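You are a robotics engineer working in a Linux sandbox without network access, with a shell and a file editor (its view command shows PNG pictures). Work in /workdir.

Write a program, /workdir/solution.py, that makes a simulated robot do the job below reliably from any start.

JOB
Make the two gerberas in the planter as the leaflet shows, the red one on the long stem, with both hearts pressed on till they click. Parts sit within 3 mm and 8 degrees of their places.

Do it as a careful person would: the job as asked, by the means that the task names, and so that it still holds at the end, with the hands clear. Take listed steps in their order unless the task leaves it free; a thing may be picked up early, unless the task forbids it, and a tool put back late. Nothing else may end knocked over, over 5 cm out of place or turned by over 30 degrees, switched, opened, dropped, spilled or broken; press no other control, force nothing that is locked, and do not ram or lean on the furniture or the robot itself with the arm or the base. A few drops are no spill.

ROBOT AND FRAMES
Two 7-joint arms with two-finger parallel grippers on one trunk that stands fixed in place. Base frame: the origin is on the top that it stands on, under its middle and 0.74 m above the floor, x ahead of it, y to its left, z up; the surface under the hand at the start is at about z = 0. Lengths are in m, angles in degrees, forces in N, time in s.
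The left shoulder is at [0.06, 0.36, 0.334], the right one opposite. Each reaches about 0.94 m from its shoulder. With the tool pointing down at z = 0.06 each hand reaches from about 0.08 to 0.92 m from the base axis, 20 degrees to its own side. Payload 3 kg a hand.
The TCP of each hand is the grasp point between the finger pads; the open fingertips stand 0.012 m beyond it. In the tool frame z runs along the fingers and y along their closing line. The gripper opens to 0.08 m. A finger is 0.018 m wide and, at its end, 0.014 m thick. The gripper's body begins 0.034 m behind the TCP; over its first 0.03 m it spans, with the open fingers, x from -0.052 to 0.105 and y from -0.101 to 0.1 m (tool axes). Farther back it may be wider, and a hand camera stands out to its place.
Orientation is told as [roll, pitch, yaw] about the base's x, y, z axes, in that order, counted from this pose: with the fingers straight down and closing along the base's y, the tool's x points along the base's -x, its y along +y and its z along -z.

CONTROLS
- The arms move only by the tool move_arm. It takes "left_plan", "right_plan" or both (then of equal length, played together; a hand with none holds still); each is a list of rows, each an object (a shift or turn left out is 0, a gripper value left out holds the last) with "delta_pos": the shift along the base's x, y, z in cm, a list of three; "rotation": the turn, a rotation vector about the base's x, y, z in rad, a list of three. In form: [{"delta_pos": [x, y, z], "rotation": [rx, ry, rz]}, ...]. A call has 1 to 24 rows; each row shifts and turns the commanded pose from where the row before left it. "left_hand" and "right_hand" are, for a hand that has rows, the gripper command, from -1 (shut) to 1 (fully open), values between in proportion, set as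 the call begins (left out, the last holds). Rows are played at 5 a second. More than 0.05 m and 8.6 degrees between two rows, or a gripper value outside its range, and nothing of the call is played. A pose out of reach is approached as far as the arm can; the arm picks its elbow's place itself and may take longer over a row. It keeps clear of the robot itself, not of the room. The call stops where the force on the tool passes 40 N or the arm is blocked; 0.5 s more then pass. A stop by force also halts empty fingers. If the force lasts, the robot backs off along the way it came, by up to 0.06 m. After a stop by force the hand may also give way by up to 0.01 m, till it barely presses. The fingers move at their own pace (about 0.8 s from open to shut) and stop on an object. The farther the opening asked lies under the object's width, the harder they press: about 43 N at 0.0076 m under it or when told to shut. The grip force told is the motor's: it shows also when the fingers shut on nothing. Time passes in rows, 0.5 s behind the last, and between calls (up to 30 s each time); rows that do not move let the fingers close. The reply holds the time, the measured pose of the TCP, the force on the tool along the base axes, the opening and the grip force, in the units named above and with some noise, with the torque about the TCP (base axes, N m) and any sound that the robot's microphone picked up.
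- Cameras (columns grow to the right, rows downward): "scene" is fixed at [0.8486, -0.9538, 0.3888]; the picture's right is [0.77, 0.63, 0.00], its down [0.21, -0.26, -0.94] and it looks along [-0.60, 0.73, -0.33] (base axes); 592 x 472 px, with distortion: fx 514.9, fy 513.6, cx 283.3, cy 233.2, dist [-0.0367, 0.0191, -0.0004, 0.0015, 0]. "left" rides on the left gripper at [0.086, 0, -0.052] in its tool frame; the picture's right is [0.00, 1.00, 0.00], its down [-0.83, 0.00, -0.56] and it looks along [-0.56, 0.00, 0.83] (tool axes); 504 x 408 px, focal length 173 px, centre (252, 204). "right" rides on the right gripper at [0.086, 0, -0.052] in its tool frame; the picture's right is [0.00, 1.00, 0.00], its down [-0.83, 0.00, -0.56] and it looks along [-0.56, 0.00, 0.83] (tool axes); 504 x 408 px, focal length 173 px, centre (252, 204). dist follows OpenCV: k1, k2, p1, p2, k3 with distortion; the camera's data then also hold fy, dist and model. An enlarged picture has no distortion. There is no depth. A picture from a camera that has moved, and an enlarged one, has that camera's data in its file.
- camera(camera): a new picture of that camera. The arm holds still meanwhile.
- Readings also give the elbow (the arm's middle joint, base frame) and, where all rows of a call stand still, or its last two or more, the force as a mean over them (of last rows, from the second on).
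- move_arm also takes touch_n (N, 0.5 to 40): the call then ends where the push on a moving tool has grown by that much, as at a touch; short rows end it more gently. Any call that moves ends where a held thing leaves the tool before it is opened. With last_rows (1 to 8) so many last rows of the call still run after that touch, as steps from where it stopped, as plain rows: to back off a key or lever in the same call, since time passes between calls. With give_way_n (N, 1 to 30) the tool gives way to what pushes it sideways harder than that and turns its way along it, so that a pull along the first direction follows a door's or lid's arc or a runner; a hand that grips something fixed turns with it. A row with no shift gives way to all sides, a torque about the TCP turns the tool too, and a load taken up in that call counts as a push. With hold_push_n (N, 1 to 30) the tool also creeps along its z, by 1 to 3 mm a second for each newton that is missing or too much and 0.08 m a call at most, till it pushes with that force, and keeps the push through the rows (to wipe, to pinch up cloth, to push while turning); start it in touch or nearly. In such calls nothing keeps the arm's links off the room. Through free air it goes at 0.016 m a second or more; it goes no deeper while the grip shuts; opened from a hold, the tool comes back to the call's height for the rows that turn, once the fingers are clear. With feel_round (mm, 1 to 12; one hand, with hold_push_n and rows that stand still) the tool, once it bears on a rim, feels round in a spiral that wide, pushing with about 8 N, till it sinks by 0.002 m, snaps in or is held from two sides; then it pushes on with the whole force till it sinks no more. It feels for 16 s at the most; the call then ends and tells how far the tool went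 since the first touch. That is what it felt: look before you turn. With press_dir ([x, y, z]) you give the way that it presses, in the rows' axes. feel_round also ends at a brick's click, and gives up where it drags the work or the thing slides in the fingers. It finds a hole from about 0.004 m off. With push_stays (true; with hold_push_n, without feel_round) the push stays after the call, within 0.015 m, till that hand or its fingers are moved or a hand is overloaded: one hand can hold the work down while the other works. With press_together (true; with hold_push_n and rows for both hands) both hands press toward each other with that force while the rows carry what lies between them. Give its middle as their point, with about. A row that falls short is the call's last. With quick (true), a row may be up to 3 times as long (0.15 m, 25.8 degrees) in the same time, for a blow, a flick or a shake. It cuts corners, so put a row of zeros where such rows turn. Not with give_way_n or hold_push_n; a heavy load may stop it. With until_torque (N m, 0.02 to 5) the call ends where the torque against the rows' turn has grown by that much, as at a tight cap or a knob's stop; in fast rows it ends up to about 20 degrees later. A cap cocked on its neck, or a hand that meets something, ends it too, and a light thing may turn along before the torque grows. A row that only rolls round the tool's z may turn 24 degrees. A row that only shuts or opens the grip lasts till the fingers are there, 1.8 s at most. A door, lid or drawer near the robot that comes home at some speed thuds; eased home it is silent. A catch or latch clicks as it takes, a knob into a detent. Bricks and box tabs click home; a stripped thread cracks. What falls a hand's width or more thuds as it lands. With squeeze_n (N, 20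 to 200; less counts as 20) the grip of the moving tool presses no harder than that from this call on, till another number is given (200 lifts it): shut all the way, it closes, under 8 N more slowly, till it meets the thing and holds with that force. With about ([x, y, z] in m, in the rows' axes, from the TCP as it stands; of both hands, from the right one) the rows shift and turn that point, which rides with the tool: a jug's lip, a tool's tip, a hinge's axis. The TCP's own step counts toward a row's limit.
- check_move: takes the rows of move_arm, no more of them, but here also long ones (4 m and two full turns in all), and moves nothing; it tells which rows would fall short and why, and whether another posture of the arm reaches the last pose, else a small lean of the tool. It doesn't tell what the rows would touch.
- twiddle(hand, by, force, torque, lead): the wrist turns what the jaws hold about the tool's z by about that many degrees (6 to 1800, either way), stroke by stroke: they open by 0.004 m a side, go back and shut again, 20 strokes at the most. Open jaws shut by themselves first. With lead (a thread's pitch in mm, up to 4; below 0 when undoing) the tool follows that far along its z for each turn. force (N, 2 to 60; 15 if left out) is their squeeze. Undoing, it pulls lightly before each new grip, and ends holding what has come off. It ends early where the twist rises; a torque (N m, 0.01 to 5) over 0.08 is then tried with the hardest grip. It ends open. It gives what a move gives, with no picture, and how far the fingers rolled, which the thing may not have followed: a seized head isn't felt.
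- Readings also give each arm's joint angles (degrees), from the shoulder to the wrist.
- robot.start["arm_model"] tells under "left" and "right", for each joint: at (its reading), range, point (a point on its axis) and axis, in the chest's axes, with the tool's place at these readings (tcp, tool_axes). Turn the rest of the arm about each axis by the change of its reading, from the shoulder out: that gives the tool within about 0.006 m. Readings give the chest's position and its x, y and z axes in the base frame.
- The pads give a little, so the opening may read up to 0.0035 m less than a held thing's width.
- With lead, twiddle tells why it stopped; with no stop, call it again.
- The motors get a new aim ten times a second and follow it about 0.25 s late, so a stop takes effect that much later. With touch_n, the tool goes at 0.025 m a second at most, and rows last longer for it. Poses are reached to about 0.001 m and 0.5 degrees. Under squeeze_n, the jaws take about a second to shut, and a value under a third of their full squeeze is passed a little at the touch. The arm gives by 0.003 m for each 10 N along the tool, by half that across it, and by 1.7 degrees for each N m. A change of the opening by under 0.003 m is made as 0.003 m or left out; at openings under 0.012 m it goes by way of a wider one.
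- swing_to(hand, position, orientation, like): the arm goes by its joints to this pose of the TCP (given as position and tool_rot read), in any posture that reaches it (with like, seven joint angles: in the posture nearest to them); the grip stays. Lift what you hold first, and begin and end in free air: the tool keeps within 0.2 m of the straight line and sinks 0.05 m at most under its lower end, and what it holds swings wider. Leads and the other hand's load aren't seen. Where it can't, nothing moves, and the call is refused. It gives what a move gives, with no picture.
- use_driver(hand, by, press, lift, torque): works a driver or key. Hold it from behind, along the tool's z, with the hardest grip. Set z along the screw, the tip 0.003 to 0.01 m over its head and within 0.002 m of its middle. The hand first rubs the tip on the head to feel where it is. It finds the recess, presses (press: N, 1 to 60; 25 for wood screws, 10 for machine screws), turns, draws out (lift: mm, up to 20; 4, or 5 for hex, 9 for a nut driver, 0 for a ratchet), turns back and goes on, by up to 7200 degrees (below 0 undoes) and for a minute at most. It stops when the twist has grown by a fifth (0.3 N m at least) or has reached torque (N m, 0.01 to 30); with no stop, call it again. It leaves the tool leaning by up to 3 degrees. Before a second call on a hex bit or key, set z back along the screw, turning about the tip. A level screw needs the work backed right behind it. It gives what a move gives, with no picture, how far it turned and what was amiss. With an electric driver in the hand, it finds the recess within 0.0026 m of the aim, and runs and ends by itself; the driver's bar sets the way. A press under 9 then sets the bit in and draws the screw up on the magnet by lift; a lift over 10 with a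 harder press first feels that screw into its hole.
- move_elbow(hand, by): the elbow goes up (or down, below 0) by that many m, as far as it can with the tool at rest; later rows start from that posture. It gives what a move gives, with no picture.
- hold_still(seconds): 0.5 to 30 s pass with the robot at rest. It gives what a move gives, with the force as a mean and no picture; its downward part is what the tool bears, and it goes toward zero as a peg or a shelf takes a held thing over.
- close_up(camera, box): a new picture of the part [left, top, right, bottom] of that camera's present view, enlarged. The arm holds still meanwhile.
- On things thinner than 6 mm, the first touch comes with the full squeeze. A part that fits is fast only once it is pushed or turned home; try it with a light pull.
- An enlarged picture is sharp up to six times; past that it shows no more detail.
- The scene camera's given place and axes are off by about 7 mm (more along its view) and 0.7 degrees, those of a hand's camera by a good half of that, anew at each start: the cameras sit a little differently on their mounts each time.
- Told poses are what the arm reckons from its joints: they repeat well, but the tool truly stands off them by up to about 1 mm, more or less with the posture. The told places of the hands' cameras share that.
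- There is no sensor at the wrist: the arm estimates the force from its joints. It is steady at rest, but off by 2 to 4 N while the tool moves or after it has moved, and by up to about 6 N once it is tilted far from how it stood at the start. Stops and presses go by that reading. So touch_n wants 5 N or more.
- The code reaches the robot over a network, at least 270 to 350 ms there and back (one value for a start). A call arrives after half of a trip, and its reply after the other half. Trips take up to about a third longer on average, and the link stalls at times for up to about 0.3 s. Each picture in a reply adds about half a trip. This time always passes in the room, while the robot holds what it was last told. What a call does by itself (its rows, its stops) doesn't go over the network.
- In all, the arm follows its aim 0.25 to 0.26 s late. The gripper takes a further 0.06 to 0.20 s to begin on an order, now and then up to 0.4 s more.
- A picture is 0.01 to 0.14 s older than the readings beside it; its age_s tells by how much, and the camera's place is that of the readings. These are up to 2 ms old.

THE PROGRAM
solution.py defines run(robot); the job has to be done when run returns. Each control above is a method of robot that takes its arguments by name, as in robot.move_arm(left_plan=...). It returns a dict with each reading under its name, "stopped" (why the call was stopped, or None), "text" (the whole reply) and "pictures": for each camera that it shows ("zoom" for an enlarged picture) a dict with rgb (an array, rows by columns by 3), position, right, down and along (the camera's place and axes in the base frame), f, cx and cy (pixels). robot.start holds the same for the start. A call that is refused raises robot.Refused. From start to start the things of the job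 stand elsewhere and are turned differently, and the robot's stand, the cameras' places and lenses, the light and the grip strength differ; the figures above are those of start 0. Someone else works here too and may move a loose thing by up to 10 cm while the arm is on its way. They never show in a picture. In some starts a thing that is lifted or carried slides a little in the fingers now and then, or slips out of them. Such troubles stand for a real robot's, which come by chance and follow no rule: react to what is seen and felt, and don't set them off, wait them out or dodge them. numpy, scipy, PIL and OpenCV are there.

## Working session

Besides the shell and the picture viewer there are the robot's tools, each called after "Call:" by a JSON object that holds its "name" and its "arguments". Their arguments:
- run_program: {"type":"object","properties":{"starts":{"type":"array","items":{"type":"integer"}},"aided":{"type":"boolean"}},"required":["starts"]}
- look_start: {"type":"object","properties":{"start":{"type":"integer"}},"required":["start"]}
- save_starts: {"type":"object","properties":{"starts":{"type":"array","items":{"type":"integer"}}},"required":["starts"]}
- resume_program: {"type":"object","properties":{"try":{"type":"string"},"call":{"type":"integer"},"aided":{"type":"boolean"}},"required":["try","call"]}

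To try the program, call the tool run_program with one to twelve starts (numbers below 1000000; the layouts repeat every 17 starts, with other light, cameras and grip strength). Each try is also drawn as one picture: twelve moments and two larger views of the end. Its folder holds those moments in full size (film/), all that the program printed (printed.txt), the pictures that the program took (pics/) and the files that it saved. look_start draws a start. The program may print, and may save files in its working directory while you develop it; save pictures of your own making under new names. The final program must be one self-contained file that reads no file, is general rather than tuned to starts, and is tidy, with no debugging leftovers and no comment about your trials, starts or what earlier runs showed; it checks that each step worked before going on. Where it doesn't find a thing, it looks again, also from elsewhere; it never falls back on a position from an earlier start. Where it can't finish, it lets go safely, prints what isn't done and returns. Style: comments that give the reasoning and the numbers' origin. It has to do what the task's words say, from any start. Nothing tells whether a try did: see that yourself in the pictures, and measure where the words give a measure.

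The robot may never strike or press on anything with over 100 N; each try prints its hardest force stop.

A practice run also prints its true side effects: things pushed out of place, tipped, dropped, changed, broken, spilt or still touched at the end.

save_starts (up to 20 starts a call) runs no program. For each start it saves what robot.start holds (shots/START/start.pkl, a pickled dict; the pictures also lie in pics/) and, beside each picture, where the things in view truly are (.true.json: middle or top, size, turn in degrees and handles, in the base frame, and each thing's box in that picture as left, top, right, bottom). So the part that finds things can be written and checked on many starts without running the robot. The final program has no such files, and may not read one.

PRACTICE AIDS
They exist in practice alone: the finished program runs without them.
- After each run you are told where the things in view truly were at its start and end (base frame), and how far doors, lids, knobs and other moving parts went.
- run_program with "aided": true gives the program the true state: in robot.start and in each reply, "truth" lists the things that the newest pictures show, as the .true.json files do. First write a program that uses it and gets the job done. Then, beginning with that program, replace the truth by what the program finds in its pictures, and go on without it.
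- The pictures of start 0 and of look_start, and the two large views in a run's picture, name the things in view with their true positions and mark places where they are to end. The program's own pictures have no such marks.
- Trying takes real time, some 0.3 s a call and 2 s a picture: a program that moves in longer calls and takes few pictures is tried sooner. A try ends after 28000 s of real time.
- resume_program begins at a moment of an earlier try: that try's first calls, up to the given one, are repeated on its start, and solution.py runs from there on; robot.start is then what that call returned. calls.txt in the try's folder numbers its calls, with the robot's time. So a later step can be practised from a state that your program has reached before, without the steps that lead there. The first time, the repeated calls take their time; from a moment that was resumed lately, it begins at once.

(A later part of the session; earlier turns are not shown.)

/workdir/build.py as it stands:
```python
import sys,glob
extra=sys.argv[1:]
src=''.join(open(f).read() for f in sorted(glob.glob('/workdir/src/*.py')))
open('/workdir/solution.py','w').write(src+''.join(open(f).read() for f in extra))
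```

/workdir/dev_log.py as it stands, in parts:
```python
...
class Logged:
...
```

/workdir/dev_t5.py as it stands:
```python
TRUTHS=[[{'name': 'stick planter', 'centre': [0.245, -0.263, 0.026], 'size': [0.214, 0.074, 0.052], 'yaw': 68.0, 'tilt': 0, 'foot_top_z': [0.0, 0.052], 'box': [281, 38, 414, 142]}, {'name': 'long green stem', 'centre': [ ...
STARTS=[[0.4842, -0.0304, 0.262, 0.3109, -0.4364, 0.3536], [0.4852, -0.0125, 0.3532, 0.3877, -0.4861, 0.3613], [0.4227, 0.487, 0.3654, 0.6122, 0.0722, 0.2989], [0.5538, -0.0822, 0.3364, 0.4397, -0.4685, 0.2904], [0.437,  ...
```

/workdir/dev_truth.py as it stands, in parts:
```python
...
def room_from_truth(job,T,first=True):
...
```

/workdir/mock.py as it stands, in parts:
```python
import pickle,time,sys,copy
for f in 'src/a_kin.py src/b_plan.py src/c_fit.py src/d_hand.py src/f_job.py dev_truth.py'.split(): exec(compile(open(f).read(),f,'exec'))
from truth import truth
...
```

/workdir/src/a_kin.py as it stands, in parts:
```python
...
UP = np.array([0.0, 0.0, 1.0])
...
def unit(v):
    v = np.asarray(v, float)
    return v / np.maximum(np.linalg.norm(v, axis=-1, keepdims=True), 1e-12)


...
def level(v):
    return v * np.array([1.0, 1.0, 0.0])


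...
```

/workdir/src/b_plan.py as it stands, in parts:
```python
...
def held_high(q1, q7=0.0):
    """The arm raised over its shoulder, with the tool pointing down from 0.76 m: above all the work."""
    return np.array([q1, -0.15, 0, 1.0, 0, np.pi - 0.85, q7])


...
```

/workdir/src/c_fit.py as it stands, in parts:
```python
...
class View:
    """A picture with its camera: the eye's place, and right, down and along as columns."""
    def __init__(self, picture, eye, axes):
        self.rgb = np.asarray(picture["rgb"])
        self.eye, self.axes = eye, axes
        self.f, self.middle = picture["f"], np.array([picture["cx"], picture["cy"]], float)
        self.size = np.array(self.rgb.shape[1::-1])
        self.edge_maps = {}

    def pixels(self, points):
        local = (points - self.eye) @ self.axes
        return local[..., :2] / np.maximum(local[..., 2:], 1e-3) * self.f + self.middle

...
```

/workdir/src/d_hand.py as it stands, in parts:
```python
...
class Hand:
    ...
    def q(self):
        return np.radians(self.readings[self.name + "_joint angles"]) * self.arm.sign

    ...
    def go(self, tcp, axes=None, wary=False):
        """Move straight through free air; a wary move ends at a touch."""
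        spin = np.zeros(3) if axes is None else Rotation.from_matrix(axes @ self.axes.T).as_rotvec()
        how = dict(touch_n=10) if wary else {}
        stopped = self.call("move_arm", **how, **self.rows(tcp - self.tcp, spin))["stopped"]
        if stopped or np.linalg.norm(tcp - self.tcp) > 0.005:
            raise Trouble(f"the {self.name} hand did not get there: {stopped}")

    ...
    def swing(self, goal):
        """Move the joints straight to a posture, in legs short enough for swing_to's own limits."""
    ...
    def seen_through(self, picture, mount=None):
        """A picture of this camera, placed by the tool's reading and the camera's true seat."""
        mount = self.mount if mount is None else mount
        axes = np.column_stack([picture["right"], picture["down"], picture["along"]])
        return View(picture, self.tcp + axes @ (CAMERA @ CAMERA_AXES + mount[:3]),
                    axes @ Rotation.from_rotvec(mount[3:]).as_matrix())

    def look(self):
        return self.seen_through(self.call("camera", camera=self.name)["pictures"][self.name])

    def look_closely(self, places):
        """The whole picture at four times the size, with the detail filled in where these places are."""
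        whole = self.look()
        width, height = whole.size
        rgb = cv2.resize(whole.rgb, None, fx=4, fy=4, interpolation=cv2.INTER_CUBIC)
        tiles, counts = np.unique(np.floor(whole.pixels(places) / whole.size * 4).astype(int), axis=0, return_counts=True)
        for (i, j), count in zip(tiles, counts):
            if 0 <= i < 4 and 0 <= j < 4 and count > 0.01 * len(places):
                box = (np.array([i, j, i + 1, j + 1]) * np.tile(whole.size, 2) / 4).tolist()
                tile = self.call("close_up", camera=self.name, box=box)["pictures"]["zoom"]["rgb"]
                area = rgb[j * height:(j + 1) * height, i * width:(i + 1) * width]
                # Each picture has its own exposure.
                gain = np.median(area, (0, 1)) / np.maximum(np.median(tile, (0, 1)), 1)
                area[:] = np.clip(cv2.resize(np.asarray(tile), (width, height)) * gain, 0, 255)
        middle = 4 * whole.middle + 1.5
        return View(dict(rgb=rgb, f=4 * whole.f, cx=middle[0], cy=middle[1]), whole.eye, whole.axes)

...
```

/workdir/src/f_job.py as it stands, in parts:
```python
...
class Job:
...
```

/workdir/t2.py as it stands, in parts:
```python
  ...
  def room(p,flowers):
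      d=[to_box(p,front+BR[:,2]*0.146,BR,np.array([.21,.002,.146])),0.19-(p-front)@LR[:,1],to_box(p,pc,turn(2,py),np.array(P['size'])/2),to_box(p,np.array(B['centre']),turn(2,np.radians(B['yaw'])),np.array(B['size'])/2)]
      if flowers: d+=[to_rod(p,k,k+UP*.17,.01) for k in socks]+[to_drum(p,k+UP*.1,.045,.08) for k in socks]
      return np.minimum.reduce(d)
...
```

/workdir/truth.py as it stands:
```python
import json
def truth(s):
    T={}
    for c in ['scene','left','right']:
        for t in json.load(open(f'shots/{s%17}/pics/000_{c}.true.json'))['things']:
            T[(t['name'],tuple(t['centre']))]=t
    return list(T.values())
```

```bash
cd /workdir && python3 - <<'EOF'
import re
s=open('src/c_fit.py').read()
s=s.replace('''        self.f, self.middle = picture["f"], np.array([picture["cx"], picture["cy"]], float)
''','''        # The camera's data count from the picture's corner; here a pixel's middle is a whole number.
        self.f, self.middle = picture["f"], np.array([picture["cx"], picture["cy"]], float) - 0.5
''')
open('src/c_fit.py','w').write(s)
s=open('src/d_hand.py').read()
s=s.replace('''        middle = 4 * whole.middle + 1.5
        return View(dict(rgb=rgb, f=4 * whole.f, cx=middle[0], cy=middle[1]), whole.eye, whole.axes)''','''        cx, cy = 4 * (whole.middle + 0.5)
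        return View(dict(rgb=rgb, f=4 * whole.f, cx=cx, cy=cy), whole.eye, whole.axes)''')
open('src/d_hand.py','w').write(s)
EOF
cat > dev_probe.py <<'EOF'
def run(robot):
    robot=Logged(robot); job=Job(robot); out={}
    def pack(v): return dict(jpg=cv2.imencode('.png',v.rgb)[1],eye=v.eye,axes=v.axes,f=v.f,middle=v.middle)
    T=TRUTHS[min(range(17),key=lambda s:np.linalg.norm(np.array(STARTS[s])-np.r_[robot.start['left_position'],robot.start['right_position']]))]
    out['truth']=T
    room_from_truth(job,T)
    for h in job.hands:
        out[h.name+'0']=pack(h.seen_through(robot.start['pictures'][h.name]))
        h.go(h.tcp+0.1*UP+0.05*unit(level(h.arm.shoulder-h.tcp)))
        out[h.name+'1']=pack(h.look())
    for h in job.hands:
        d=h.tcp-h.arm.shoulder; h.swing(held_high(np.arctan2(d[1],d[0]),h.q[6]))
    grid=np.mgrid[0:0.85:0.02,-0.8:0.8:0.02,0:1].reshape(3,-1).T; m,b,_=job.room.leaflet
    grid=grid[(np.linalg.norm(grid,axis=1)<0.85)]
    for h in job.hands:
        out[h.name+'2']=pack(h.look_closely(grid[abs(grid[:,1])<.45]))
    grid=grid[((grid-m)@b<0.03)]
    for h in job.hands:
        h.swing(held_high(-0.7*np.sign(h.arm.shoulder[1])))
    for h in job.hands:
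        out[h.name+'3']=pack(h.look_closely(grid))
    out['q']={h.name:h.q for h in job.hands}
    pickle.dump(out,open('survey.pkl','wb'))
EOF
python3 build.py dev_truth.py dev_log.py dev_probe.py dev_t5.py
```

```text
(no output)
```

Call:
{"name": "run_program", "arguments": {"starts": [34,35,36,37,38,39,40,41,42], "aided": true}}

```text
start 34: the program ran to its end; ended at 31 s after 37 calls; force stops 0; side effects: none; picture: runs/012_start34/film.png
truly, at the start (base frame, m): stick planter middle [0.245, -0.263, 0.026], turned 68.0 degrees; long green stem middle [0.341, -0.1, 0.083], turned 53.0 degrees; green sepal ring middle [0.082, -0.2, 0.006], turned 174.0 degrees; large red petal ring middle [0.246, -0.012, 0.006], turned 173.0 degrees; small red petal ring middle [0.345, -0.389, 0.006], turned -42.0 degrees; short green stem middle [0.421, -0.161, 0.066], turned 53.0 degrees; green sepal ring middle [0.535, -0.541, 0.006], turned 144.0 degrees; large yellow petal ring middle [0.505, -0.276, 0.006], turned 121.0 degrees; small yellow petal ring middle [0.098, 0.068, 0.006], turned 41.0 degrees; brown flower heart middle [0.249, 0.127, 0.007], turned 31.0 degrees; brown flower heart middle [0.577, -0.195, 0.007], turned -92.0 degrees; leaflet middle [0.616, -0.026, 0.133], turned -45.0 degrees; stem block middle [0.381, -0.13, 0.015], turned -37.0 degrees
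truly, at the end (base frame, m): stick planter middle [0.245, -0.263, 0.026], turned 68.0 degrees; long green stem middle [0.341, -0.1, 0.083], turned 53.0 degrees; green sepal ring middle [0.082, -0.2, 0.006], turned 174.0 degrees; large red petal ring middle [0.246, -0.012, 0.006], turned 173.0 degrees; small red petal ring middle [0.345, -0.389, 0.006], turned -42.0 degrees; short green stem middle [0.421, -0.161, 0.066], turned 53.0 degrees; green sepal ring middle [0.535, -0.541, 0.006], turned 144.0 degrees; large yellow petal ring middle [0.505, -0.276, 0.006], turned 121.0 degrees; small yellow petal ring middle [0.098, 0.068, 0.006], turned 41.0 degrees; brown flower heart middle [0.249, 0.127, 0.007], turned 31.0 degrees; brown flower heart middle [0.577, -0.195, 0.007], turned -92.0 degrees

start 35: the program ran to its end; ended at 34 s after 39 calls; force stops 0; side effects: none; picture: runs/012_start35/film.png
truly, at the start (base frame, m): stick planter middle [0.274, -0.184, 0.026], turned 42.0 degrees; long green stem middle [0.368, -0.049, 0.083], turned 45.0 degrees; green sepal ring middle [0.059, -0.176, 0.006], turned -52.0 degrees; large red petal ring middle [0.204, -0.013, 0.006], turned -97.0 degrees; small red petal ring middle [0.525, -0.165, 0.006], turned -43.0 degrees; short green stem middle [0.438, -0.12, 0.066], turned 45.0 degrees; green sepal ring middle [0.316, -0.346, 0.006], turned 84.0 degrees; large yellow petal ring middle [0.508, -0.299, 0.006], turned 127.0 degrees; small yellow petal ring middle [0.199, 0.157, 0.006], turned -64.0 degrees; brown flower heart middle [0.09, -0.057, 0.007], turned -49.0 degrees; brown flower heart middle [0.411, -0.374, 0.007], turned -77.0 degrees; leaflet middle [0.628, -0.032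, 0.133], turned -41.0 degrees; stem block middle [0.403, -0.085, 0.015], turned -45.0 degrees
truly, at the end (base frame, m): stick planter middle [0.274, -0.184, 0.026], turned 42.0 degrees; long green stem middle [0.368, -0.049, 0.083], turned 45.0 degrees; green sepal ring middle [0.059, -0.176, 0.006], turned -52.0 degrees; large red petal ring middle [0.204, -0.013, 0.006], turned -97.0 degrees; small red petal ring middle [0.525, -0.165, 0.006], turned -43.0 degrees; short green stem middle [0.438, -0.12, 0.066], turned 45.0 degrees; green sepal ring middle [0.316, -0.346, 0.006], turned 84.0 degrees; large yellow petal ring middle [0.508, -0.299, 0.006], turned 127.0 degrees; small yellow petal ring middle [0.199, 0.157, 0.006], turned -64.0 degrees; brown flower heart middle [0.09, -0.057, 0.007], turned -49.0 degrees; brown flower heart middle [0.411, -0.374, 0.007], turned -77.0 degrees

start 36: the program ran to its end; ended at 28 s after 34 calls; force stops 0; side effects: none; picture: runs/012_start36/film.png
truly, at the start (base frame, m): stick planter middle [0.337, 0.206, 0.026], turned -145.0 degrees; long green stem middle [0.409, 0.134, 0.083], turned -45.0 degrees; green sepal ring middle [0.48, 0.381, 0.006], turned -70.0 degrees; large red petal ring middle [0.185, 0.287, 0.006], turned 88.0 degrees; small red petal ring middle [0.313, -0.167, 0.006], turned -173.0 degrees; short green stem middle [0.338, 0.063, 0.066], turned -45.0 degrees; green sepal ring middle [0.175, 0.116, 0.006], turned 123.0 degrees; large yellow petal ring middle [0.277, -0.02, 0.006], turned -144.0 degrees; small yellow petal ring middle [0.588, 0.249, 0.006], turned 134.0 degrees; brown flower heart middle [0.443, 0.073, 0.007], turned 144.0 degrees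; brown flower heart middle [0.105, 0.062, 0.007], turned 60.0 degrees; leaflet middle [0.582, -0.028, 0.133], turned -135.0 degrees; stem block middle [0.373, 0.099, 0.015], turned -135.0 degrees
truly, at the end (base frame, m): stick planter middle [0.337, 0.206, 0.026], turned -145.0 degrees; long green stem middle [0.409, 0.134, 0.083], turned -45.0 degrees; green sepal ring middle [0.48, 0.381, 0.006], turned -70.0 degrees; large red petal ring middle [0.185, 0.287, 0.006], turned 88.0 degrees; small red petal ring middle [0.313, -0.167, 0.006], turned -173.0 degrees; short green stem middle [0.338, 0.063, 0.066], turned -45.0 degrees; green sepal ring middle [0.175, 0.116, 0.006], turned 123.0 degrees; large yellow petal ring middle [0.277, -0.02, 0.006], turned -144.0 degrees; small yellow petal ring middle [0.588, 0.249, 0.006], turned 134.0 degrees; brown flower heart middle [0.443, 0.073, 0.007], turned 144.0 degrees; brown flower heart middle [0.105, 0.062, 0.007], turned 60.0 degrees

start 37: the program ran to its end; ended at 33 s after 38 calls; force stops 0; side effects: none; picture: runs/012_start37/film.png
truly, at the start (base frame, m): stick planter middle [0.22, -0.165, 0.026], turned 72.0 degrees; long green stem middle [0.338, -0.055, 0.083], turned 48.0 degrees; large red petal ring middle [0.31, 0.158, 0.006], turned 151.0 degrees; small red petal ring middle [0.467, -0.285, 0.006], turned 140.0 degrees; short green stem middle [0.412, -0.122, 0.066], turned 48.0 degrees; green sepal ring middle [0.456, -0.504, 0.006], turned -61.0 degrees; large yellow petal ring middle [0.541, -0.173, 0.006], turned -54.0 degrees; small yellow petal ring middle [0.077, 0.116, 0.006], turned 34.0 degrees; brown flower heart middle [0.449, -0.012,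 0.007], turned 17.0 degrees; brown flower heart middle [0.385, -0.268, 0.007], turned 94.0 degrees; leaflet middle [0.606, 0.029, 0.133], turned -42.0 degrees; stem block middle [0.375, -0.088, 0.015], turned -42.0 degrees
truly, at the end (base frame, m): stick planter middle [0.22, -0.165, 0.026], turned 72.0 degrees; long green stem middle [0.338, -0.055, 0.083], turned 48.0 degrees; green sepal ring middle [0.011, -0.188, 0.006], turned 35.0 degrees; large red petal ring middle [0.31, 0.158, 0.006], turned 151.0 degrees; small red petal ring middle [0.467, -0.285, 0.006], turned 140.0 degrees; short green stem middle [0.412, -0.122, 0.066], turned 48.0 degrees; green sepal ring middle [0.456, -0.504, 0.006], turned -61.0 degrees; large yellow petal ring middle [0.541, -0.173, 0.006], turned -54.0 degrees; small yellow petal ring middle [0.077, 0.116, 0.006], turned 34.0 degrees; brown flower heart middle [0.449, -0.012, 0.007], turned 17.0 degrees; brown flower heart middle [0.385, -0.268, 0.007], turned 94.0 degrees

start 38: the program ran to its end; ended at 28 s after 35 calls; force stops 0; side effects: none; picture: runs/012_start38/film.png
truly, at the start (base frame, m): stick planter middle [0.273, 0.178, 0.026], turned -128.0 degrees; long green stem middle [0.433, 0.125, 0.083], turned -46.0 degrees; green sepal ring middle [0.343, 0.392, 0.006], turned -34.0 degrees; large red petal ring middle [0.532, 0.303, 0.006], turned -162.0 degrees; small red petal ring middle [0.202, -0.219, 0.006], turned -152.0 degrees; short green stem middle [0.36, 0.056, 0.066], turned -46.0 degrees; green sepal ring middle [0.127, 0.067, 0.006], turned -36.0 degrees; large yellow petal ring middle [0.285, -0.032, 0.006], turned -46.0 degrees; small yellow petal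 ring middle [0.652, 0.422, 0.006], turned -52.0 degrees; brown flower heart middle [0.404, 0.257, 0.007], turned -96.0 degrees; brown flower heart middle [0.152, 0.208, 0.007], turned -57.0 degrees; leaflet middle [0.586, 0.01, 0.133], turned -131.0 degrees; stem block middle [0.397, 0.091, 0.015], turned -136.0 degrees
truly, at the end (base frame, m): stick planter middle [0.273, 0.178, 0.026], turned -128.0 degrees; long green stem middle [0.433, 0.125, 0.083], turned -46.0 degrees; green sepal ring middle [0.343, 0.392, 0.006], turned -34.0 degrees; large red petal ring middle [0.532, 0.303, 0.006], turned -162.0 degrees; small red petal ring middle [0.202, -0.219, 0.006], turned -152.0 degrees; short green stem middle [0.36, 0.056, 0.066], turned -46.0 degrees; green sepal ring middle [0.127, 0.067, 0.006], turned -36.0 degrees; large yellow petal ring middle [0.285, -0.032, 0.006], turned -46.0 degrees; small yellow petal ring middle [0.652, 0.422, 0.006], turned -52.0 degrees; brown flower heart middle [0.404, 0.257, 0.007], turned -96.0 degrees; brown flower heart middle [0.152, 0.208, 0.007], turned -57.0 degrees

start 39: the program ran to its end; ended at 32 s after 36 calls; force stops 0; side effects: none; picture: runs/012_start39/film.png
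truly, at the start (base frame, m): stick planter middle [0.238, -0.271, 0.026], turned 91.0 degrees; long green stem middle [0.349, -0.09, 0.083], turned 23.0 degrees; green sepal ring middle [0.063, -0.226, 0.006], turned -173.0 degrees; large red petal ring middle [0.225, -0.024, 0.006], turned 129.0 degrees; small red petal ring middle [0.489, -0.402, 0.006], turned -55.0 degrees; short green stem middle [0.388, -0.182, 0.066], turned 23.0 degrees; green sepal ring middle [0.344, -0.386, 0.006], turned 138.0 degrees; large yellow petal ring middle [0.61, -0.256, 0.006], turned -123.0 degrees; small yellow petal ring middle [0.29, 0.22, 0.006], turned -169.0 degrees; brown flower heart middle [0.085, 0.016, 0.007], turned -164.0 degrees; brown flower heart middle [0.477, -0.206, 0.007], turned 111.0 degrees; leaflet middle [0.596, 0.008, 0.133], turned -45.0 degrees; stem block middle [0.368, -0.136, 0.015], turned -67.0 degrees
truly, at the end (base frame, m): stick planter middle [0.238, -0.271, 0.026], turned 91.0 degrees; long green stem middle [0.349, -0.09, 0.083], turned 23.0 degrees; green sepal ring middle [0.063, -0.226, 0.006], turned -173.0 degrees; large red petal ring middle [0.225, -0.024, 0.006], turned 129.0 degrees; small red petal ring middle [0.489, -0.402, 0.006], turned -55.0 degrees; short green stem middle [0.388, -0.182, 0.066], turned 23.0 degrees; green sepal ring middle [0.344, -0.386, 0.006], turned 138.0 degrees; large yellow petal ring middle [0.61, -0.256, 0.006], turned -123.0 degrees; small yellow petal ring middle [0.29, 0.22, 0.006], turned -169.0 degrees; brown flower heart middle [0.085, 0.016, 0.007], turned -164.0 degrees; brown flower heart middle [0.477, -0.206, 0.007], turned 111.0 degrees

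start 40: the program ran to its end; ended at 32 s after 40 calls; force stops 0; side effects: none; picture: runs/012_start40/film.png
truly, at the start (base frame, m): stick planter middle [0.178, 0.099, 0.026], turned -9.0 degrees; long green stem middle [0.379, 0.311, 0.083], turned 17.0 degrees; green sepal ring middle [0.431, 0.079, 0.006], turned 108.0 degrees; large red petal ring middle [0.344, 0.482, 0.006], turned 13.0 degrees; small red petal ring middle [0.353, -0.175, 0.006], turned -68.0 degrees; short green stem middle [0.408, 0.215, 0.066], turned 17.0 degrees; green sepal ring middle [0.245, -0.044, 0.006], turned -161.0 degrees; large yellow petal ring middle [0.405, -0.017, 0.006], turned -175.0 degrees; small yellow petal ring middle [0.272, 0.214, 0.006], turned 127.0 degrees; brown flower heart middle [0.119, 0.228, 0.007], turned -49.0 degrees; brown flower heart middle [0.199, -0.25, 0.007], turned 85.0 degrees; pen pot middle [0.69, -0.398, 0.049], turned -76.0 degrees; leaflet middle [0.664, 0.119, 0.133], turned -91.0 degrees; stem block middle [0.393, 0.263, 0.015], turned -73.0 degrees
truly, at the end (base frame, m): stick planter middle [0.178, 0.099, 0.026], turned -9.0 degrees; long green stem middle [0.379, 0.311, 0.083], turned 17.0 degrees; green sepal ring middle [0.431, 0.079, 0.006], turned 108.0 degrees; large red petal ring middle [0.344, 0.482, 0.006], turned 13.0 degrees; small red petal ring middle [0.353, -0.175, 0.006], turned -68.0 degrees; short green stem middle [0.408, 0.215, 0.066], turned 17.0 degrees; green sepal ring middle [0.245, -0.044, 0.006], turned -161.0 degrees; large yellow petal ring middle [0.405, -0.017, 0.006], turned -175.0 degrees; small yellow petal ring middle [0.272, 0.214, 0.006], turned 127.0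 degrees; brown flower heart middle [0.119, 0.228, 0.007], turned -49.0 degrees; brown flower heart middle [0.199, -0.25, 0.007], turned 85.0 degrees

start 41: the program ran to its end; ended at 32 s after 37 calls; force stops 0; side effects: none; picture: runs/012_start41/film.png
truly, at the start (base frame, m): stick planter middle [0.263, -0.295, 0.026], turned -112.0 degrees; long green stem middle [0.337, -0.077, 0.083], turned 38.0 degrees; green sepal ring middle [0.306, 0.066, 0.006], turned 151.0 degrees; large red petal ring middle [0.24, -0.014, 0.006], turned 130.0 degrees; small red petal ring middle [0.397, -0.421, 0.006], turned 133.0 degrees; short green stem middle [0.398, -0.156, 0.066], turned 38.0 degrees; green sepal ring middle [0.442, -0.046, 0.006], turned 179.0 degrees; large yellow petal ring middle [0.537, -0.53, 0.006], turned -95.0 degrees; small yellow petal ring middle [0.136, -0.108, 0.006], turned 18.0 degrees; brown flower heart middle [0.116, 0.115, 0.007], turned 91.0 degrees; brown flower heart middle [0.462, -0.262, 0.007], turned 121.0 degrees; leaflet middle [0.556, 0.079, 0.133], turned -48.0 degrees; stem block middle [0.368, -0.117, 0.015], turned -52.0 degrees
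truly, at the end (base frame, m): stick planter middle [0.263, -0.295, 0.026], turned -112.0 degrees; long green stem middle [0.337, -0.077, 0.083], turned 38.0 degrees; green sepal ring middle [0.306, 0.066, 0.006], turned 151.0 degrees; large red petal ring middle [0.24, -0.014, 0.006], turned 130.0 degrees; small red petal ring middle [0.397, -0.421, 0.006], turned 133.0 degrees; short green stem middle [0.398, -0.156, 0.066], turned 38.0 degrees; green sepal ring middle [0.442, -0.046, 0.006], turned 179.0 degrees; large yellow petal ring middle [0.537, -0.53, 0.006], turned -95.0 degrees; small yellow petal ring middle [0.136, -0.108, 0.006], turned 18.0 degrees; brown flower heart middle [0.116, 0.115, 0.007], turned 91.0 degrees; brown flower heart middle [0.462, -0.262, 0.007], turned 121.0 degrees

start 42: the program ran to its end; ended at 34 s after 38 calls; force stops 0; side effects: none; picture: runs/012_start42/film.png
truly, at the start (base frame, m): stick planter middle [0.317, -0.227, 0.026], turned 45.0 degrees; long green stem middle [0.4, -0.045, 0.083], turned 50.0 degrees; green sepal ring middle [0.139, -0.195, 0.006], turned -92.0 degrees; large red petal ring middle [0.296, 0.036, 0.006], turned -151.0 degrees; small red petal ring middle [0.458, -0.387, 0.006], turned -110.0 degrees; short green stem middle [0.477, -0.109, 0.066], turned 50.0 degrees; green sepal ring middle [0.601, -0.375, 0.006], turned -179.0 degrees; large yellow petal ring middle [0.516, -0.24, 0.006], turned -161.0 degrees; small yellow petal ring middle [0.231, -0.127, 0.006], turned -33.0 degrees; brown flower heart middle [0.095, 0.066, 0.007], turned -94.0 degrees; brown flower heart middle [0.411, -0.557, 0.007], turned 90.0 degrees; leaflet middle [0.577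, 0.069, 0.133], turned -47.0 degrees; stem block middle [0.439, -0.077, 0.015], turned -40.0 degrees
truly, at the end (base frame, m): stick planter middle [0.317, -0.227, 0.026], turned 45.0 degrees; long green stem middle [0.4, -0.045, 0.083], turned 50.0 degrees; green sepal ring middle [0.139, -0.195, 0.006], turned -92.0 degrees; large red petal ring middle [0.296, 0.036, 0.006], turned -151.0 degrees; small red petal ring middle [0.458, -0.387, 0.006], turned -110.0 degrees; short green stem middle [0.477, -0.109, 0.066], turned 50.0 degrees; green sepal ring middle [0.601, -0.375, 0.006], turned -179.0 degrees; large yellow petal ring middle [0.516, -0.24, 0.006], turned -161.0 degrees; small yellow petal ring middle [0.231, -0.127, 0.006], turned -33.0 degrees; brown flower heart middle [0.095, 0.066, 0.007], turned -94.0 degrees; brown flower heart middle [0.411, -0.557, 0.007], turned 90.0 degrees
```

Call:
{"name": "run_program", "arguments": {"starts": [43,44,45,46,47,48,49,50], "aided": true}}

```text
start 43: the program ran to its end; ended at 32 s after 36 calls; force stops 0; side effects: none; picture: runs/013_start43/film.png
truly, at the start (base frame, m): stick planter middle [0.251, -0.226, 0.026], turned -147.0 degrees; long green stem middle [0.341, -0.059, 0.083], turned 44.0 degrees; green sepal ring middle [0.1, -0.148, 0.006], turned -98.0 degrees; large red petal ring middle [0.168, -0.008, 0.006], turned -157.0 degrees; small red petal ring middle [0.557, -0.326, 0.006], turned 162.0 degrees; short green stem middle [0.411, -0.13, 0.066], turned 44.0 degrees; green sepal ring middle [0.421, -0.338, 0.006], turned -118.0 degrees; large yellow petal ring middle [0.338, -0.453, 0.006], turned 177.0 degrees; small yellow petal ring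 middle [0.166, 0.197, 0.006], turned -171.0 degrees; brown flower heart middle [0.258, 0.054, 0.007], turned -92.0 degrees; brown flower heart middle [0.325, -0.293, 0.007], turned 93.0 degrees; leaflet middle [0.511, 0.052, 0.133], turned -38.0 degrees; stem block middle [0.376, -0.094, 0.015], turned -46.0 degrees
truly, at the end (base frame, m): stick planter middle [0.251, -0.226, 0.026], turned -147.0 degrees; long green stem middle [0.341, -0.059, 0.083], turned 44.0 degrees; green sepal ring middle [0.1, -0.148, 0.006], turned -98.0 degrees; large red petal ring middle [0.168, -0.008, 0.006], turned -157.0 degrees; small red petal ring middle [0.557, -0.326, 0.006], turned 162.0 degrees; short green stem middle [0.411, -0.13, 0.066], turned 44.0 degrees; green sepal ring middle [0.421, -0.338, 0.006], turned -118.0 degrees; large yellow petal ring middle [0.338, -0.453, 0.006], turned 177.0 degrees; small yellow petal ring middle [0.166, 0.197, 0.006], turned -171.0 degrees; brown flower heart middle [0.258, 0.054, 0.007], turned -92.0 degrees; brown flower heart middle [0.325, -0.293, 0.007], turned 93.0 degrees

start 44: the program ran to its end; ended at 27 s after 33 calls; force stops 0; side effects: none; picture: runs/013_start44/film.png
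truly, at the start (base frame, m): stick planter middle [0.326, -0.204, 0.026], turned -47.0 degrees; long green stem middle [0.365, -0.058, 0.083], turned 58.0 degrees; green sepal ring middle [0.131, 0.061, 0.006], turned -116.0 degrees; large red petal ring middle [0.3, 0.072, 0.006], turned 66.0 degrees; small red petal ring middle [0.255, -0.277, 0.006], turned 146.0 degrees; short green stem middle [0.45, -0.111, 0.066], turned 58.0 degrees; green sepal ring middle [0.495, -0.502, 0.006], turned 28.0 degrees; large yellow petal ring middle [0.534, -0.184, 0.006], turned -36.0 degrees; small yellow petal ring middle [0.187, 0.168, 0.006], turned 171.0 degrees; brown flower heart middle [0.153, -0.067, 0.007], turned -14.0 degrees; brown flower heart middle [0.645, -0.406, 0.007], turned -35.0 degrees; leaflet middle [0.627, 0.021, 0.133], turned -43.0 degrees; stem block middle [0.408, -0.084, 0.015], turned -32.0 degrees
truly, at the end (base frame, m): stick planter middle [0.326, -0.204, 0.026], turned -47.0 degrees; long green stem middle [0.365, -0.058, 0.083], turned 58.0 degrees; green sepal ring middle [0.131, 0.061, 0.006], turned -116.0 degrees; large red petal ring middle [0.3, 0.072, 0.006], turned 66.0 degrees; small red petal ring middle [0.255, -0.277, 0.006], turned 146.0 degrees; short green stem middle [0.45, -0.111, 0.066], turned 58.0 degrees; green sepal ring middle [0.495, -0.502, 0.006], turned 28.0 degrees; large yellow petal ring middle [0.534, -0.184, 0.006], turned -36.0 degrees; small yellow petal ring middle [0.187, 0.168, 0.006], turned 171.0 degrees; brown flower heart middle [0.153, -0.067, 0.007], turned -14.0 degrees; brown flower heart middle [0.645, -0.406, 0.007], turned -35.0 degrees

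start 45: the program ran to its end; ended at 30 s after 36 calls; force stops 0; side effects: none; picture: runs/013_start45/film.png
truly, at the start (base frame, m): stick planter middle [0.248, -0.26, 0.026], turned 121.0 degrees; long green stem middle [0.34, -0.107, 0.083], turned 56.0 degrees; large red petal ring middle [0.19, 0.042, 0.006], turned 139.0 degrees; small red petal ring middle [0.54, -0.18, 0.006], turned 129.0 degrees; short green stem middle [0.423, -0.163, 0.066], turned 56.0 degrees; green sepal ring middle [0.564, -0.347, 0.006], turned -102.0 degrees; large yellow petal ring middle [0.589, -0.496, 0.006], turned 49.0 degrees; small yellow petal ring middle [0.056, 0.12, 0.006], turned 38.0 degrees; brown flower heart middle [0.345, 0.064, 0.007], turned 22.0 degrees; brown flower heart middle [0.5, -0.42, 0.007], turned 4.0 degrees; leaflet middle [0.602, 0.017, 0.133], turned -48.0 degrees
truly, at the end (base frame, m): stick planter middle [0.248, -0.26, 0.026], turned 121.0 degrees; long green stem middle [0.34, -0.107, 0.083], turned 56.0 degrees; green sepal ring middle [0.13, -0.074, 0.006], turned -73.0 degrees; large red petal ring middle [0.19, 0.042, 0.006], turned 139.0 degrees; small red petal ring middle [0.54, -0.18, 0.006], turned 129.0 degrees; short green stem middle [0.423, -0.163, 0.066], turned 56.0 degrees; green sepal ring middle [0.564, -0.347, 0.006], turned -102.0 degrees; large yellow petal ring middle [0.589, -0.496, 0.006], turned 49.0 degrees; small yellow petal ring middle [0.056, 0.12, 0.006], turned 38.0 degrees; brown flower heart middle [0.345, 0.064, 0.007], turned 22.0 degrees; brown flower heart middle [0.5, -0.42, 0.007], turned 4.0 degrees

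start 46: the program ran to its end; ended at 30 s after 34 calls; force stops 0; side effects: none; picture: runs/013_start46/film.png
truly, at the start (base frame, m): stick planter middle [0.257, 0.232, 0.026], turned -7.0 degrees; long green stem middle [0.475, 0.077, 0.083], turned -61.0 degrees; green sepal ring middle [0.66, 0.385, 0.006], turned -51.0 degrees; large red petal ring middle [0.432, 0.302, 0.006], turned -59.0 degrees; small red petal ring middle [0.068, -0.095, 0.006], turned -115.0 degrees; short green stem middle [0.388, 0.028, 0.066], turned -61.0 degrees; green sepal ring middle [0.084, 0.144, 0.006], turned -155.0 degrees; large yellow petal ring middle [0.273, -0.023, 0.006], turned -122.0 degrees; small yellow petal ring middle [0.571, 0.267, 0.006], turned -120.0 degrees; brown flower heart middle [0.493, 0.187, 0.007], turned -145.0 degrees; brown flower heart middle [0.139, 0.083, 0.007], turned -12.0 degrees; leaflet middle [0.597, -0.041, 0.133], turned -133.0 degrees; stem block middle [0.432, 0.053, 0.015], turned -151.0 degrees
truly, at the end (base frame, m): stick planter middle [0.257, 0.232, 0.026], turned -7.0 degrees; long green stem middle [0.475, 0.077, 0.083], turned -61.0 degrees; green sepal ring middle [0.66, 0.385, 0.006], turned -51.0 degrees; large red petal ring middle [0.432, 0.302, 0.006], turned -59.0 degrees; small red petal ring middle [0.068, -0.095, 0.006], turned -115.0 degrees; short green stem middle [0.388, 0.028, 0.066], turned -61.0 degrees; green sepal ring middle [0.084, 0.144, 0.006], turned -155.0 degrees; large yellow petal ring middle [0.273, -0.023, 0.006], turned -122.0 degrees; small yellow petal ring middle [0.571, 0.267, 0.006], turned -120.0 degrees; brown flower heart middle [0.493, 0.187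, 0.007], turned -145.0 degrees; brown flower heart middle [0.139, 0.083, 0.007], turned -12.0 degrees

start 47: the program ran to its end; ended at 30 s after 36 calls; force stops 0; side effects: none; picture: runs/013_start47/film.png
truly, at the start (base frame, m): stick planter middle [0.316, -0.239, 0.026], turned 93.0 degrees; long green stem middle [0.382, -0.064, 0.083], turned 45.0 degrees; green sepal ring middle [0.154, 0.183, 0.006], turned -92.0 degrees; large red petal ring middle [0.214, 0.014, 0.006], turned -130.0 degrees; small red petal ring middle [0.659, -0.292, 0.006], turned -69.0 degrees; short green stem middle [0.454, -0.134, 0.066], turned 45.0 degrees; green sepal ring middle [0.556, -0.428, 0.006], turned 85.0 degrees; large yellow petal ring middle [0.562, -0.207, 0.006], turned 43.0 degrees; small yellow petal ring middle [0.106, -0.188, 0.006], turned 68.0 degrees; brown flower heart middle [0.074, -0.073, 0.007], turned 117.0 degrees; brown flower heart middle [0.423, -0.416, 0.007], turned 99.0 degrees; leaflet middle [0.61, 0.043, 0.133], turned -46.0 degrees; stem block middle [0.418, -0.099, 0.015], turned -45.0 degrees
truly, at the end (base frame, m): stick planter middle [0.316, -0.239, 0.026], turned 93.0 degrees; long green stem middle [0.382, -0.064, 0.083], turned 45.0 degrees; green sepal ring middle [0.154, 0.183, 0.006], turned -92.0 degrees; large red petal ring middle [0.214, 0.014, 0.006], turned -130.0 degrees; small red petal ring middle [0.659, -0.292, 0.006], turned -69.0 degrees; short green stem middle [0.454, -0.134, 0.066], turned 45.0 degrees; green sepal ring middle [0.556, -0.428, 0.006], turned 85.0 degrees; large yellow petal ring middle [0.562, -0.207, 0.006], turned 43.0 degrees; small yellow petal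 ring middle [0.106, -0.188, 0.006], turned 68.0 degrees; brown flower heart middle [0.074, -0.073, 0.007], turned 117.0 degrees; brown flower heart middle [0.423, -0.416, 0.007], turned 99.0 degrees

start 48: the program ran to its end; ended at 30 s after 36 calls; force stops 0; side effects: none; picture: runs/013_start48/film.png
truly, at the start (base frame, m): stick planter middle [0.244, -0.203, 0.026], turned 37.0 degrees; long green stem middle [0.391, -0.02, 0.083], turned 29.0 degrees; green sepal ring middle [0.171, -0.039, 0.006], turned -104.0 degrees; large red petal ring middle [0.307, 0.05, 0.006], turned 143.0 degrees; small red petal ring middle [0.706, -0.363, 0.006], turned 23.0 degrees; short green stem middle [0.439, -0.108, 0.066], turned 29.0 degrees; green sepal ring middle [0.386, -0.402, 0.006], turned 109.0 degrees; large yellow petal ring middle [0.541, -0.319, 0.006], turned 16.0 degrees; small yellow petal ring middle [0.297, 0.208, 0.006], turned 47.0 degrees; brown flower heart middle [0.169, 0.103, 0.007], turned 119.0 degrees; brown flower heart middle [0.552, -0.443, 0.007], turned -90.0 degrees; leaflet middle [0.568, 0.06, 0.133], turned -41.0 degrees; stem block middle [0.415, -0.064, 0.015], turned -61.0 degrees
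truly, at the end (base frame, m): stick planter middle [0.244, -0.203, 0.026], turned 37.0 degrees; long green stem middle [0.391, -0.02, 0.083], turned 29.0 degrees; green sepal ring middle [0.171, -0.039, 0.006], turned -104.0 degrees; large red petal ring middle [0.307, 0.05, 0.006], turned 143.0 degrees; small red petal ring middle [0.706, -0.363, 0.006], turned 23.0 degrees; short green stem middle [0.439, -0.108, 0.066], turned 29.0 degrees; green sepal ring middle [0.386, -0.402, 0.006], turned 109.0 degrees; large yellow petal ring middle [0.541, -0.319, 0.006], turned 16.0 degrees; small yellow petal ring middle [0.297, 0.208, 0.006], turned 47.0 degrees; brown flower heart middle [0.169, 0.103, 0.007], turned 119.0 degrees; brown flower heart middle [0.552, -0.443, 0.007], turned -90.0 degrees

start 49: the program ran to its end; ended at 30 s after 39 calls; force stops 0; side effects: none; picture: runs/013_start49/film.png
truly, at the start (base frame, m): stick planter middle [0.237, -0.229, 0.026], turned 56.0 degrees; long green stem middle [0.382, -0.03, 0.083], turned 22.0 degrees; large red petal ring middle [0.228, 0.045, 0.006], turned -57.0 degrees; small red petal ring middle [0.411, -0.342, 0.006], turned -141.0 degrees; short green stem middle [0.419, -0.123, 0.066], turned 22.0 degrees; green sepal ring middle [0.408, -0.481, 0.006], turned 47.0 degrees; large yellow petal ring middle [0.564, -0.205, 0.006], turned -101.0 degrees; small yellow petal ring middle [0.093, 0.103, 0.006], turned -38.0 degrees; brown flower heart middle [0.156, -0.009, 0.007], turned -106.0 degrees; brown flower heart middle [0.536, -0.528, 0.007], turned 20.0 degrees; leaflet middle [0.598, 0.021, 0.133], turned -44.0 degrees; stem block middle [0.4, -0.077,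 0.015], turned -68.0 degrees; pen pot middle [0.981, -0.288, 0.049], turned -31.0 degrees
truly, at the end (base frame, m): stick planter middle [0.237, -0.229, 0.026], turned 56.0 degrees; long green stem middle [0.382, -0.03, 0.083], turned 22.0 degrees; green sepal ring middle [0.104, -0.133, 0.006], turned -164.0 degrees; large red petal ring middle [0.228, 0.045, 0.006], turned -57.0 degrees; small red petal ring middle [0.411, -0.342, 0.006], turned -141.0 degrees; short green stem middle [0.419, -0.123, 0.066], turned 22.0 degrees; green sepal ring middle [0.408, -0.481, 0.006], turned 47.0 degrees; large yellow petal ring middle [0.564, -0.205, 0.006], turned -101.0 degrees; small yellow petal ring middle [0.093, 0.103, 0.006], turned -38.0 degrees; brown flower heart middle [0.156, -0.009, 0.007], turned -106.0 degrees; brown flower heart middle [0.536, -0.528, 0.007], turned 20.0 degrees

start 50: the program ran to its end; ended at 32 s after 34 calls; force stops 0; side effects: none; picture: runs/013_start50/film.png
truly, at the start (base frame, m): stick planter middle [0.281, 0.282, 0.026], turned 141.0 degrees; long green stem middle [0.398, 0.118, 0.083], turned -45.0 degrees; green sepal ring middle [0.166, 0.209, 0.006], turned 74.0 degrees; large red petal ring middle [0.379, 0.356, 0.006], turned 54.0 degrees; small red petal ring middle [0.201, -0.199, 0.006], turned -91.0 degrees; short green stem middle [0.327, 0.047, 0.066], turned -45.0 degrees; green sepal ring middle [0.06, 0.149, 0.006], turned -134.0 degrees; large yellow petal ring middle [0.17, 0.037, 0.006], turned 44.0 degrees; small yellow petal ring middle [0.54, 0.311, 0.006], turned 87.0 degrees; brown flower heart middle [0.447, 0.251, 0.007], turned -11.0 degrees; brown flower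 heart middle [0.091, -0.064, 0.007], turned 136.0 degrees; leaflet middle [0.59, 0.002, 0.133], turned -141.0 degrees; stem block middle [0.362, 0.083, 0.015], turned -135.0 degrees
truly, at the end (base frame, m): stick planter middle [0.281, 0.282, 0.026], turned 141.0 degrees; long green stem middle [0.398, 0.118, 0.083], turned -45.0 degrees; green sepal ring middle [0.166, 0.209, 0.006], turned 74.0 degrees; large red petal ring middle [0.379, 0.356, 0.006], turned 54.0 degrees; small red petal ring middle [0.201, -0.199, 0.006], turned -91.0 degrees; short green stem middle [0.327, 0.047, 0.066], turned -45.0 degrees; green sepal ring middle [0.06, 0.149, 0.006], turned -134.0 degrees; large yellow petal ring middle [0.17, 0.037, 0.006], turned 44.0 degrees; small yellow petal ring middle [0.54, 0.311, 0.006], turned 87.0 degrees; brown flower heart middle [0.447, 0.251, 0.007], turned -11.0 degrees; brown flower heart middle [0.091, -0.064, 0.007], turned 136.0 degrees
```

```bash
cd /workdir && cat >> truth.py <<'EOF'
_truth=truth
def truth(s):
    T=_truth(s); s%=17
    sep=lambda x,y:dict(name='green sepal ring',centre=[x,y,.006],yaw=0,tilt=0,foot_top_z=[0,.011])
    have=lambda n:sum(t['name']==n for t in T)
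    if have('green sepal ring')<2: T.append({3:sep(.011,-.188),11:sep(.13,-.074),15:sep(.104,-.133)}[s])
    if not have('stem block'): T.append({11:dict(name='stem block',centre=[.3815,-.135,.015],yaw=-34,tilt=0,foot_top_z=[0,.03])}[s])
    return T
EOF
python3 - <<'EOF'
import pickle
from truth import truth
TR=[[{k:t[k] for k in('name','centre','yaw','tilt','foot_top_z')} for t in truth(s)] for s in range(17)]
print([len(t) for t in TR])
ST=[]
for s in range(17):
    d=pickle.load(open(f'shots/{s}/start.pkl','rb')); ST.append(list(d['left_position'])+list(d['right_position']))
open('dev_t5.py','w').write(f'TRUTHS={TR}\nSTARTS={ST}\n')
EOF
cat > data.py <<'EOF'
import glob,pickle
from mock import *
def load(n):
    d=pickle.load(open(glob.glob(f'runs/*_start{n}/survey.pkl')[-1],'rb')); V={}
    for k,v in d.items():
        if k[:4] in('left','righ'):
            V[k]=View(dict(rgb=cv2.imdecode(v['jpg'],1),f=v['f'],cx=v['middle'][0]+.5,cy=v['middle'][1]+.5),v['eye'],v['axes'])
    return V,truth(n)
def top(v,z=0.005,res=0.002,box=(-0.05,0.85,-0.7,0.7)):
    x,y=np.meshgrid(np.arange(box[1],box[0],-res),np.arange(box[3],box[2],-res),indexing='ij')
    p=v.pixels(np.dstack([x,y,z+0*x])).astype(np.float32)
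    return cv2.remap(v.rgb,p[...,0],p[...,1],cv2.INTER_LINEAR)
EOF
python3 - <<'EOF'
from data import *
ims=[]
for n in range(34,51):
    V,T=load(n); b=[t for t in T if t['name']=='leaflet'][0]
    im=top(V['right3' if b['yaw']>-90 else 'left3'],res=0.0028).copy(); cv2.putText(im,str(n),(5,20),0,.7,(255,0,0),2); ims.append(im)
ims+= [ims[0]*0]*3
cv2.imwrite('m1.png',np.vstack([np.hstack(ims[i:i+4]) for i in range(0,20,4)])[...,::-1])
EOF
```

```text
[13, 13, 13, 13, 13, 13, 14, 13, 13, 13, 13, 13, 13, 13, 13, 14, 13]
```

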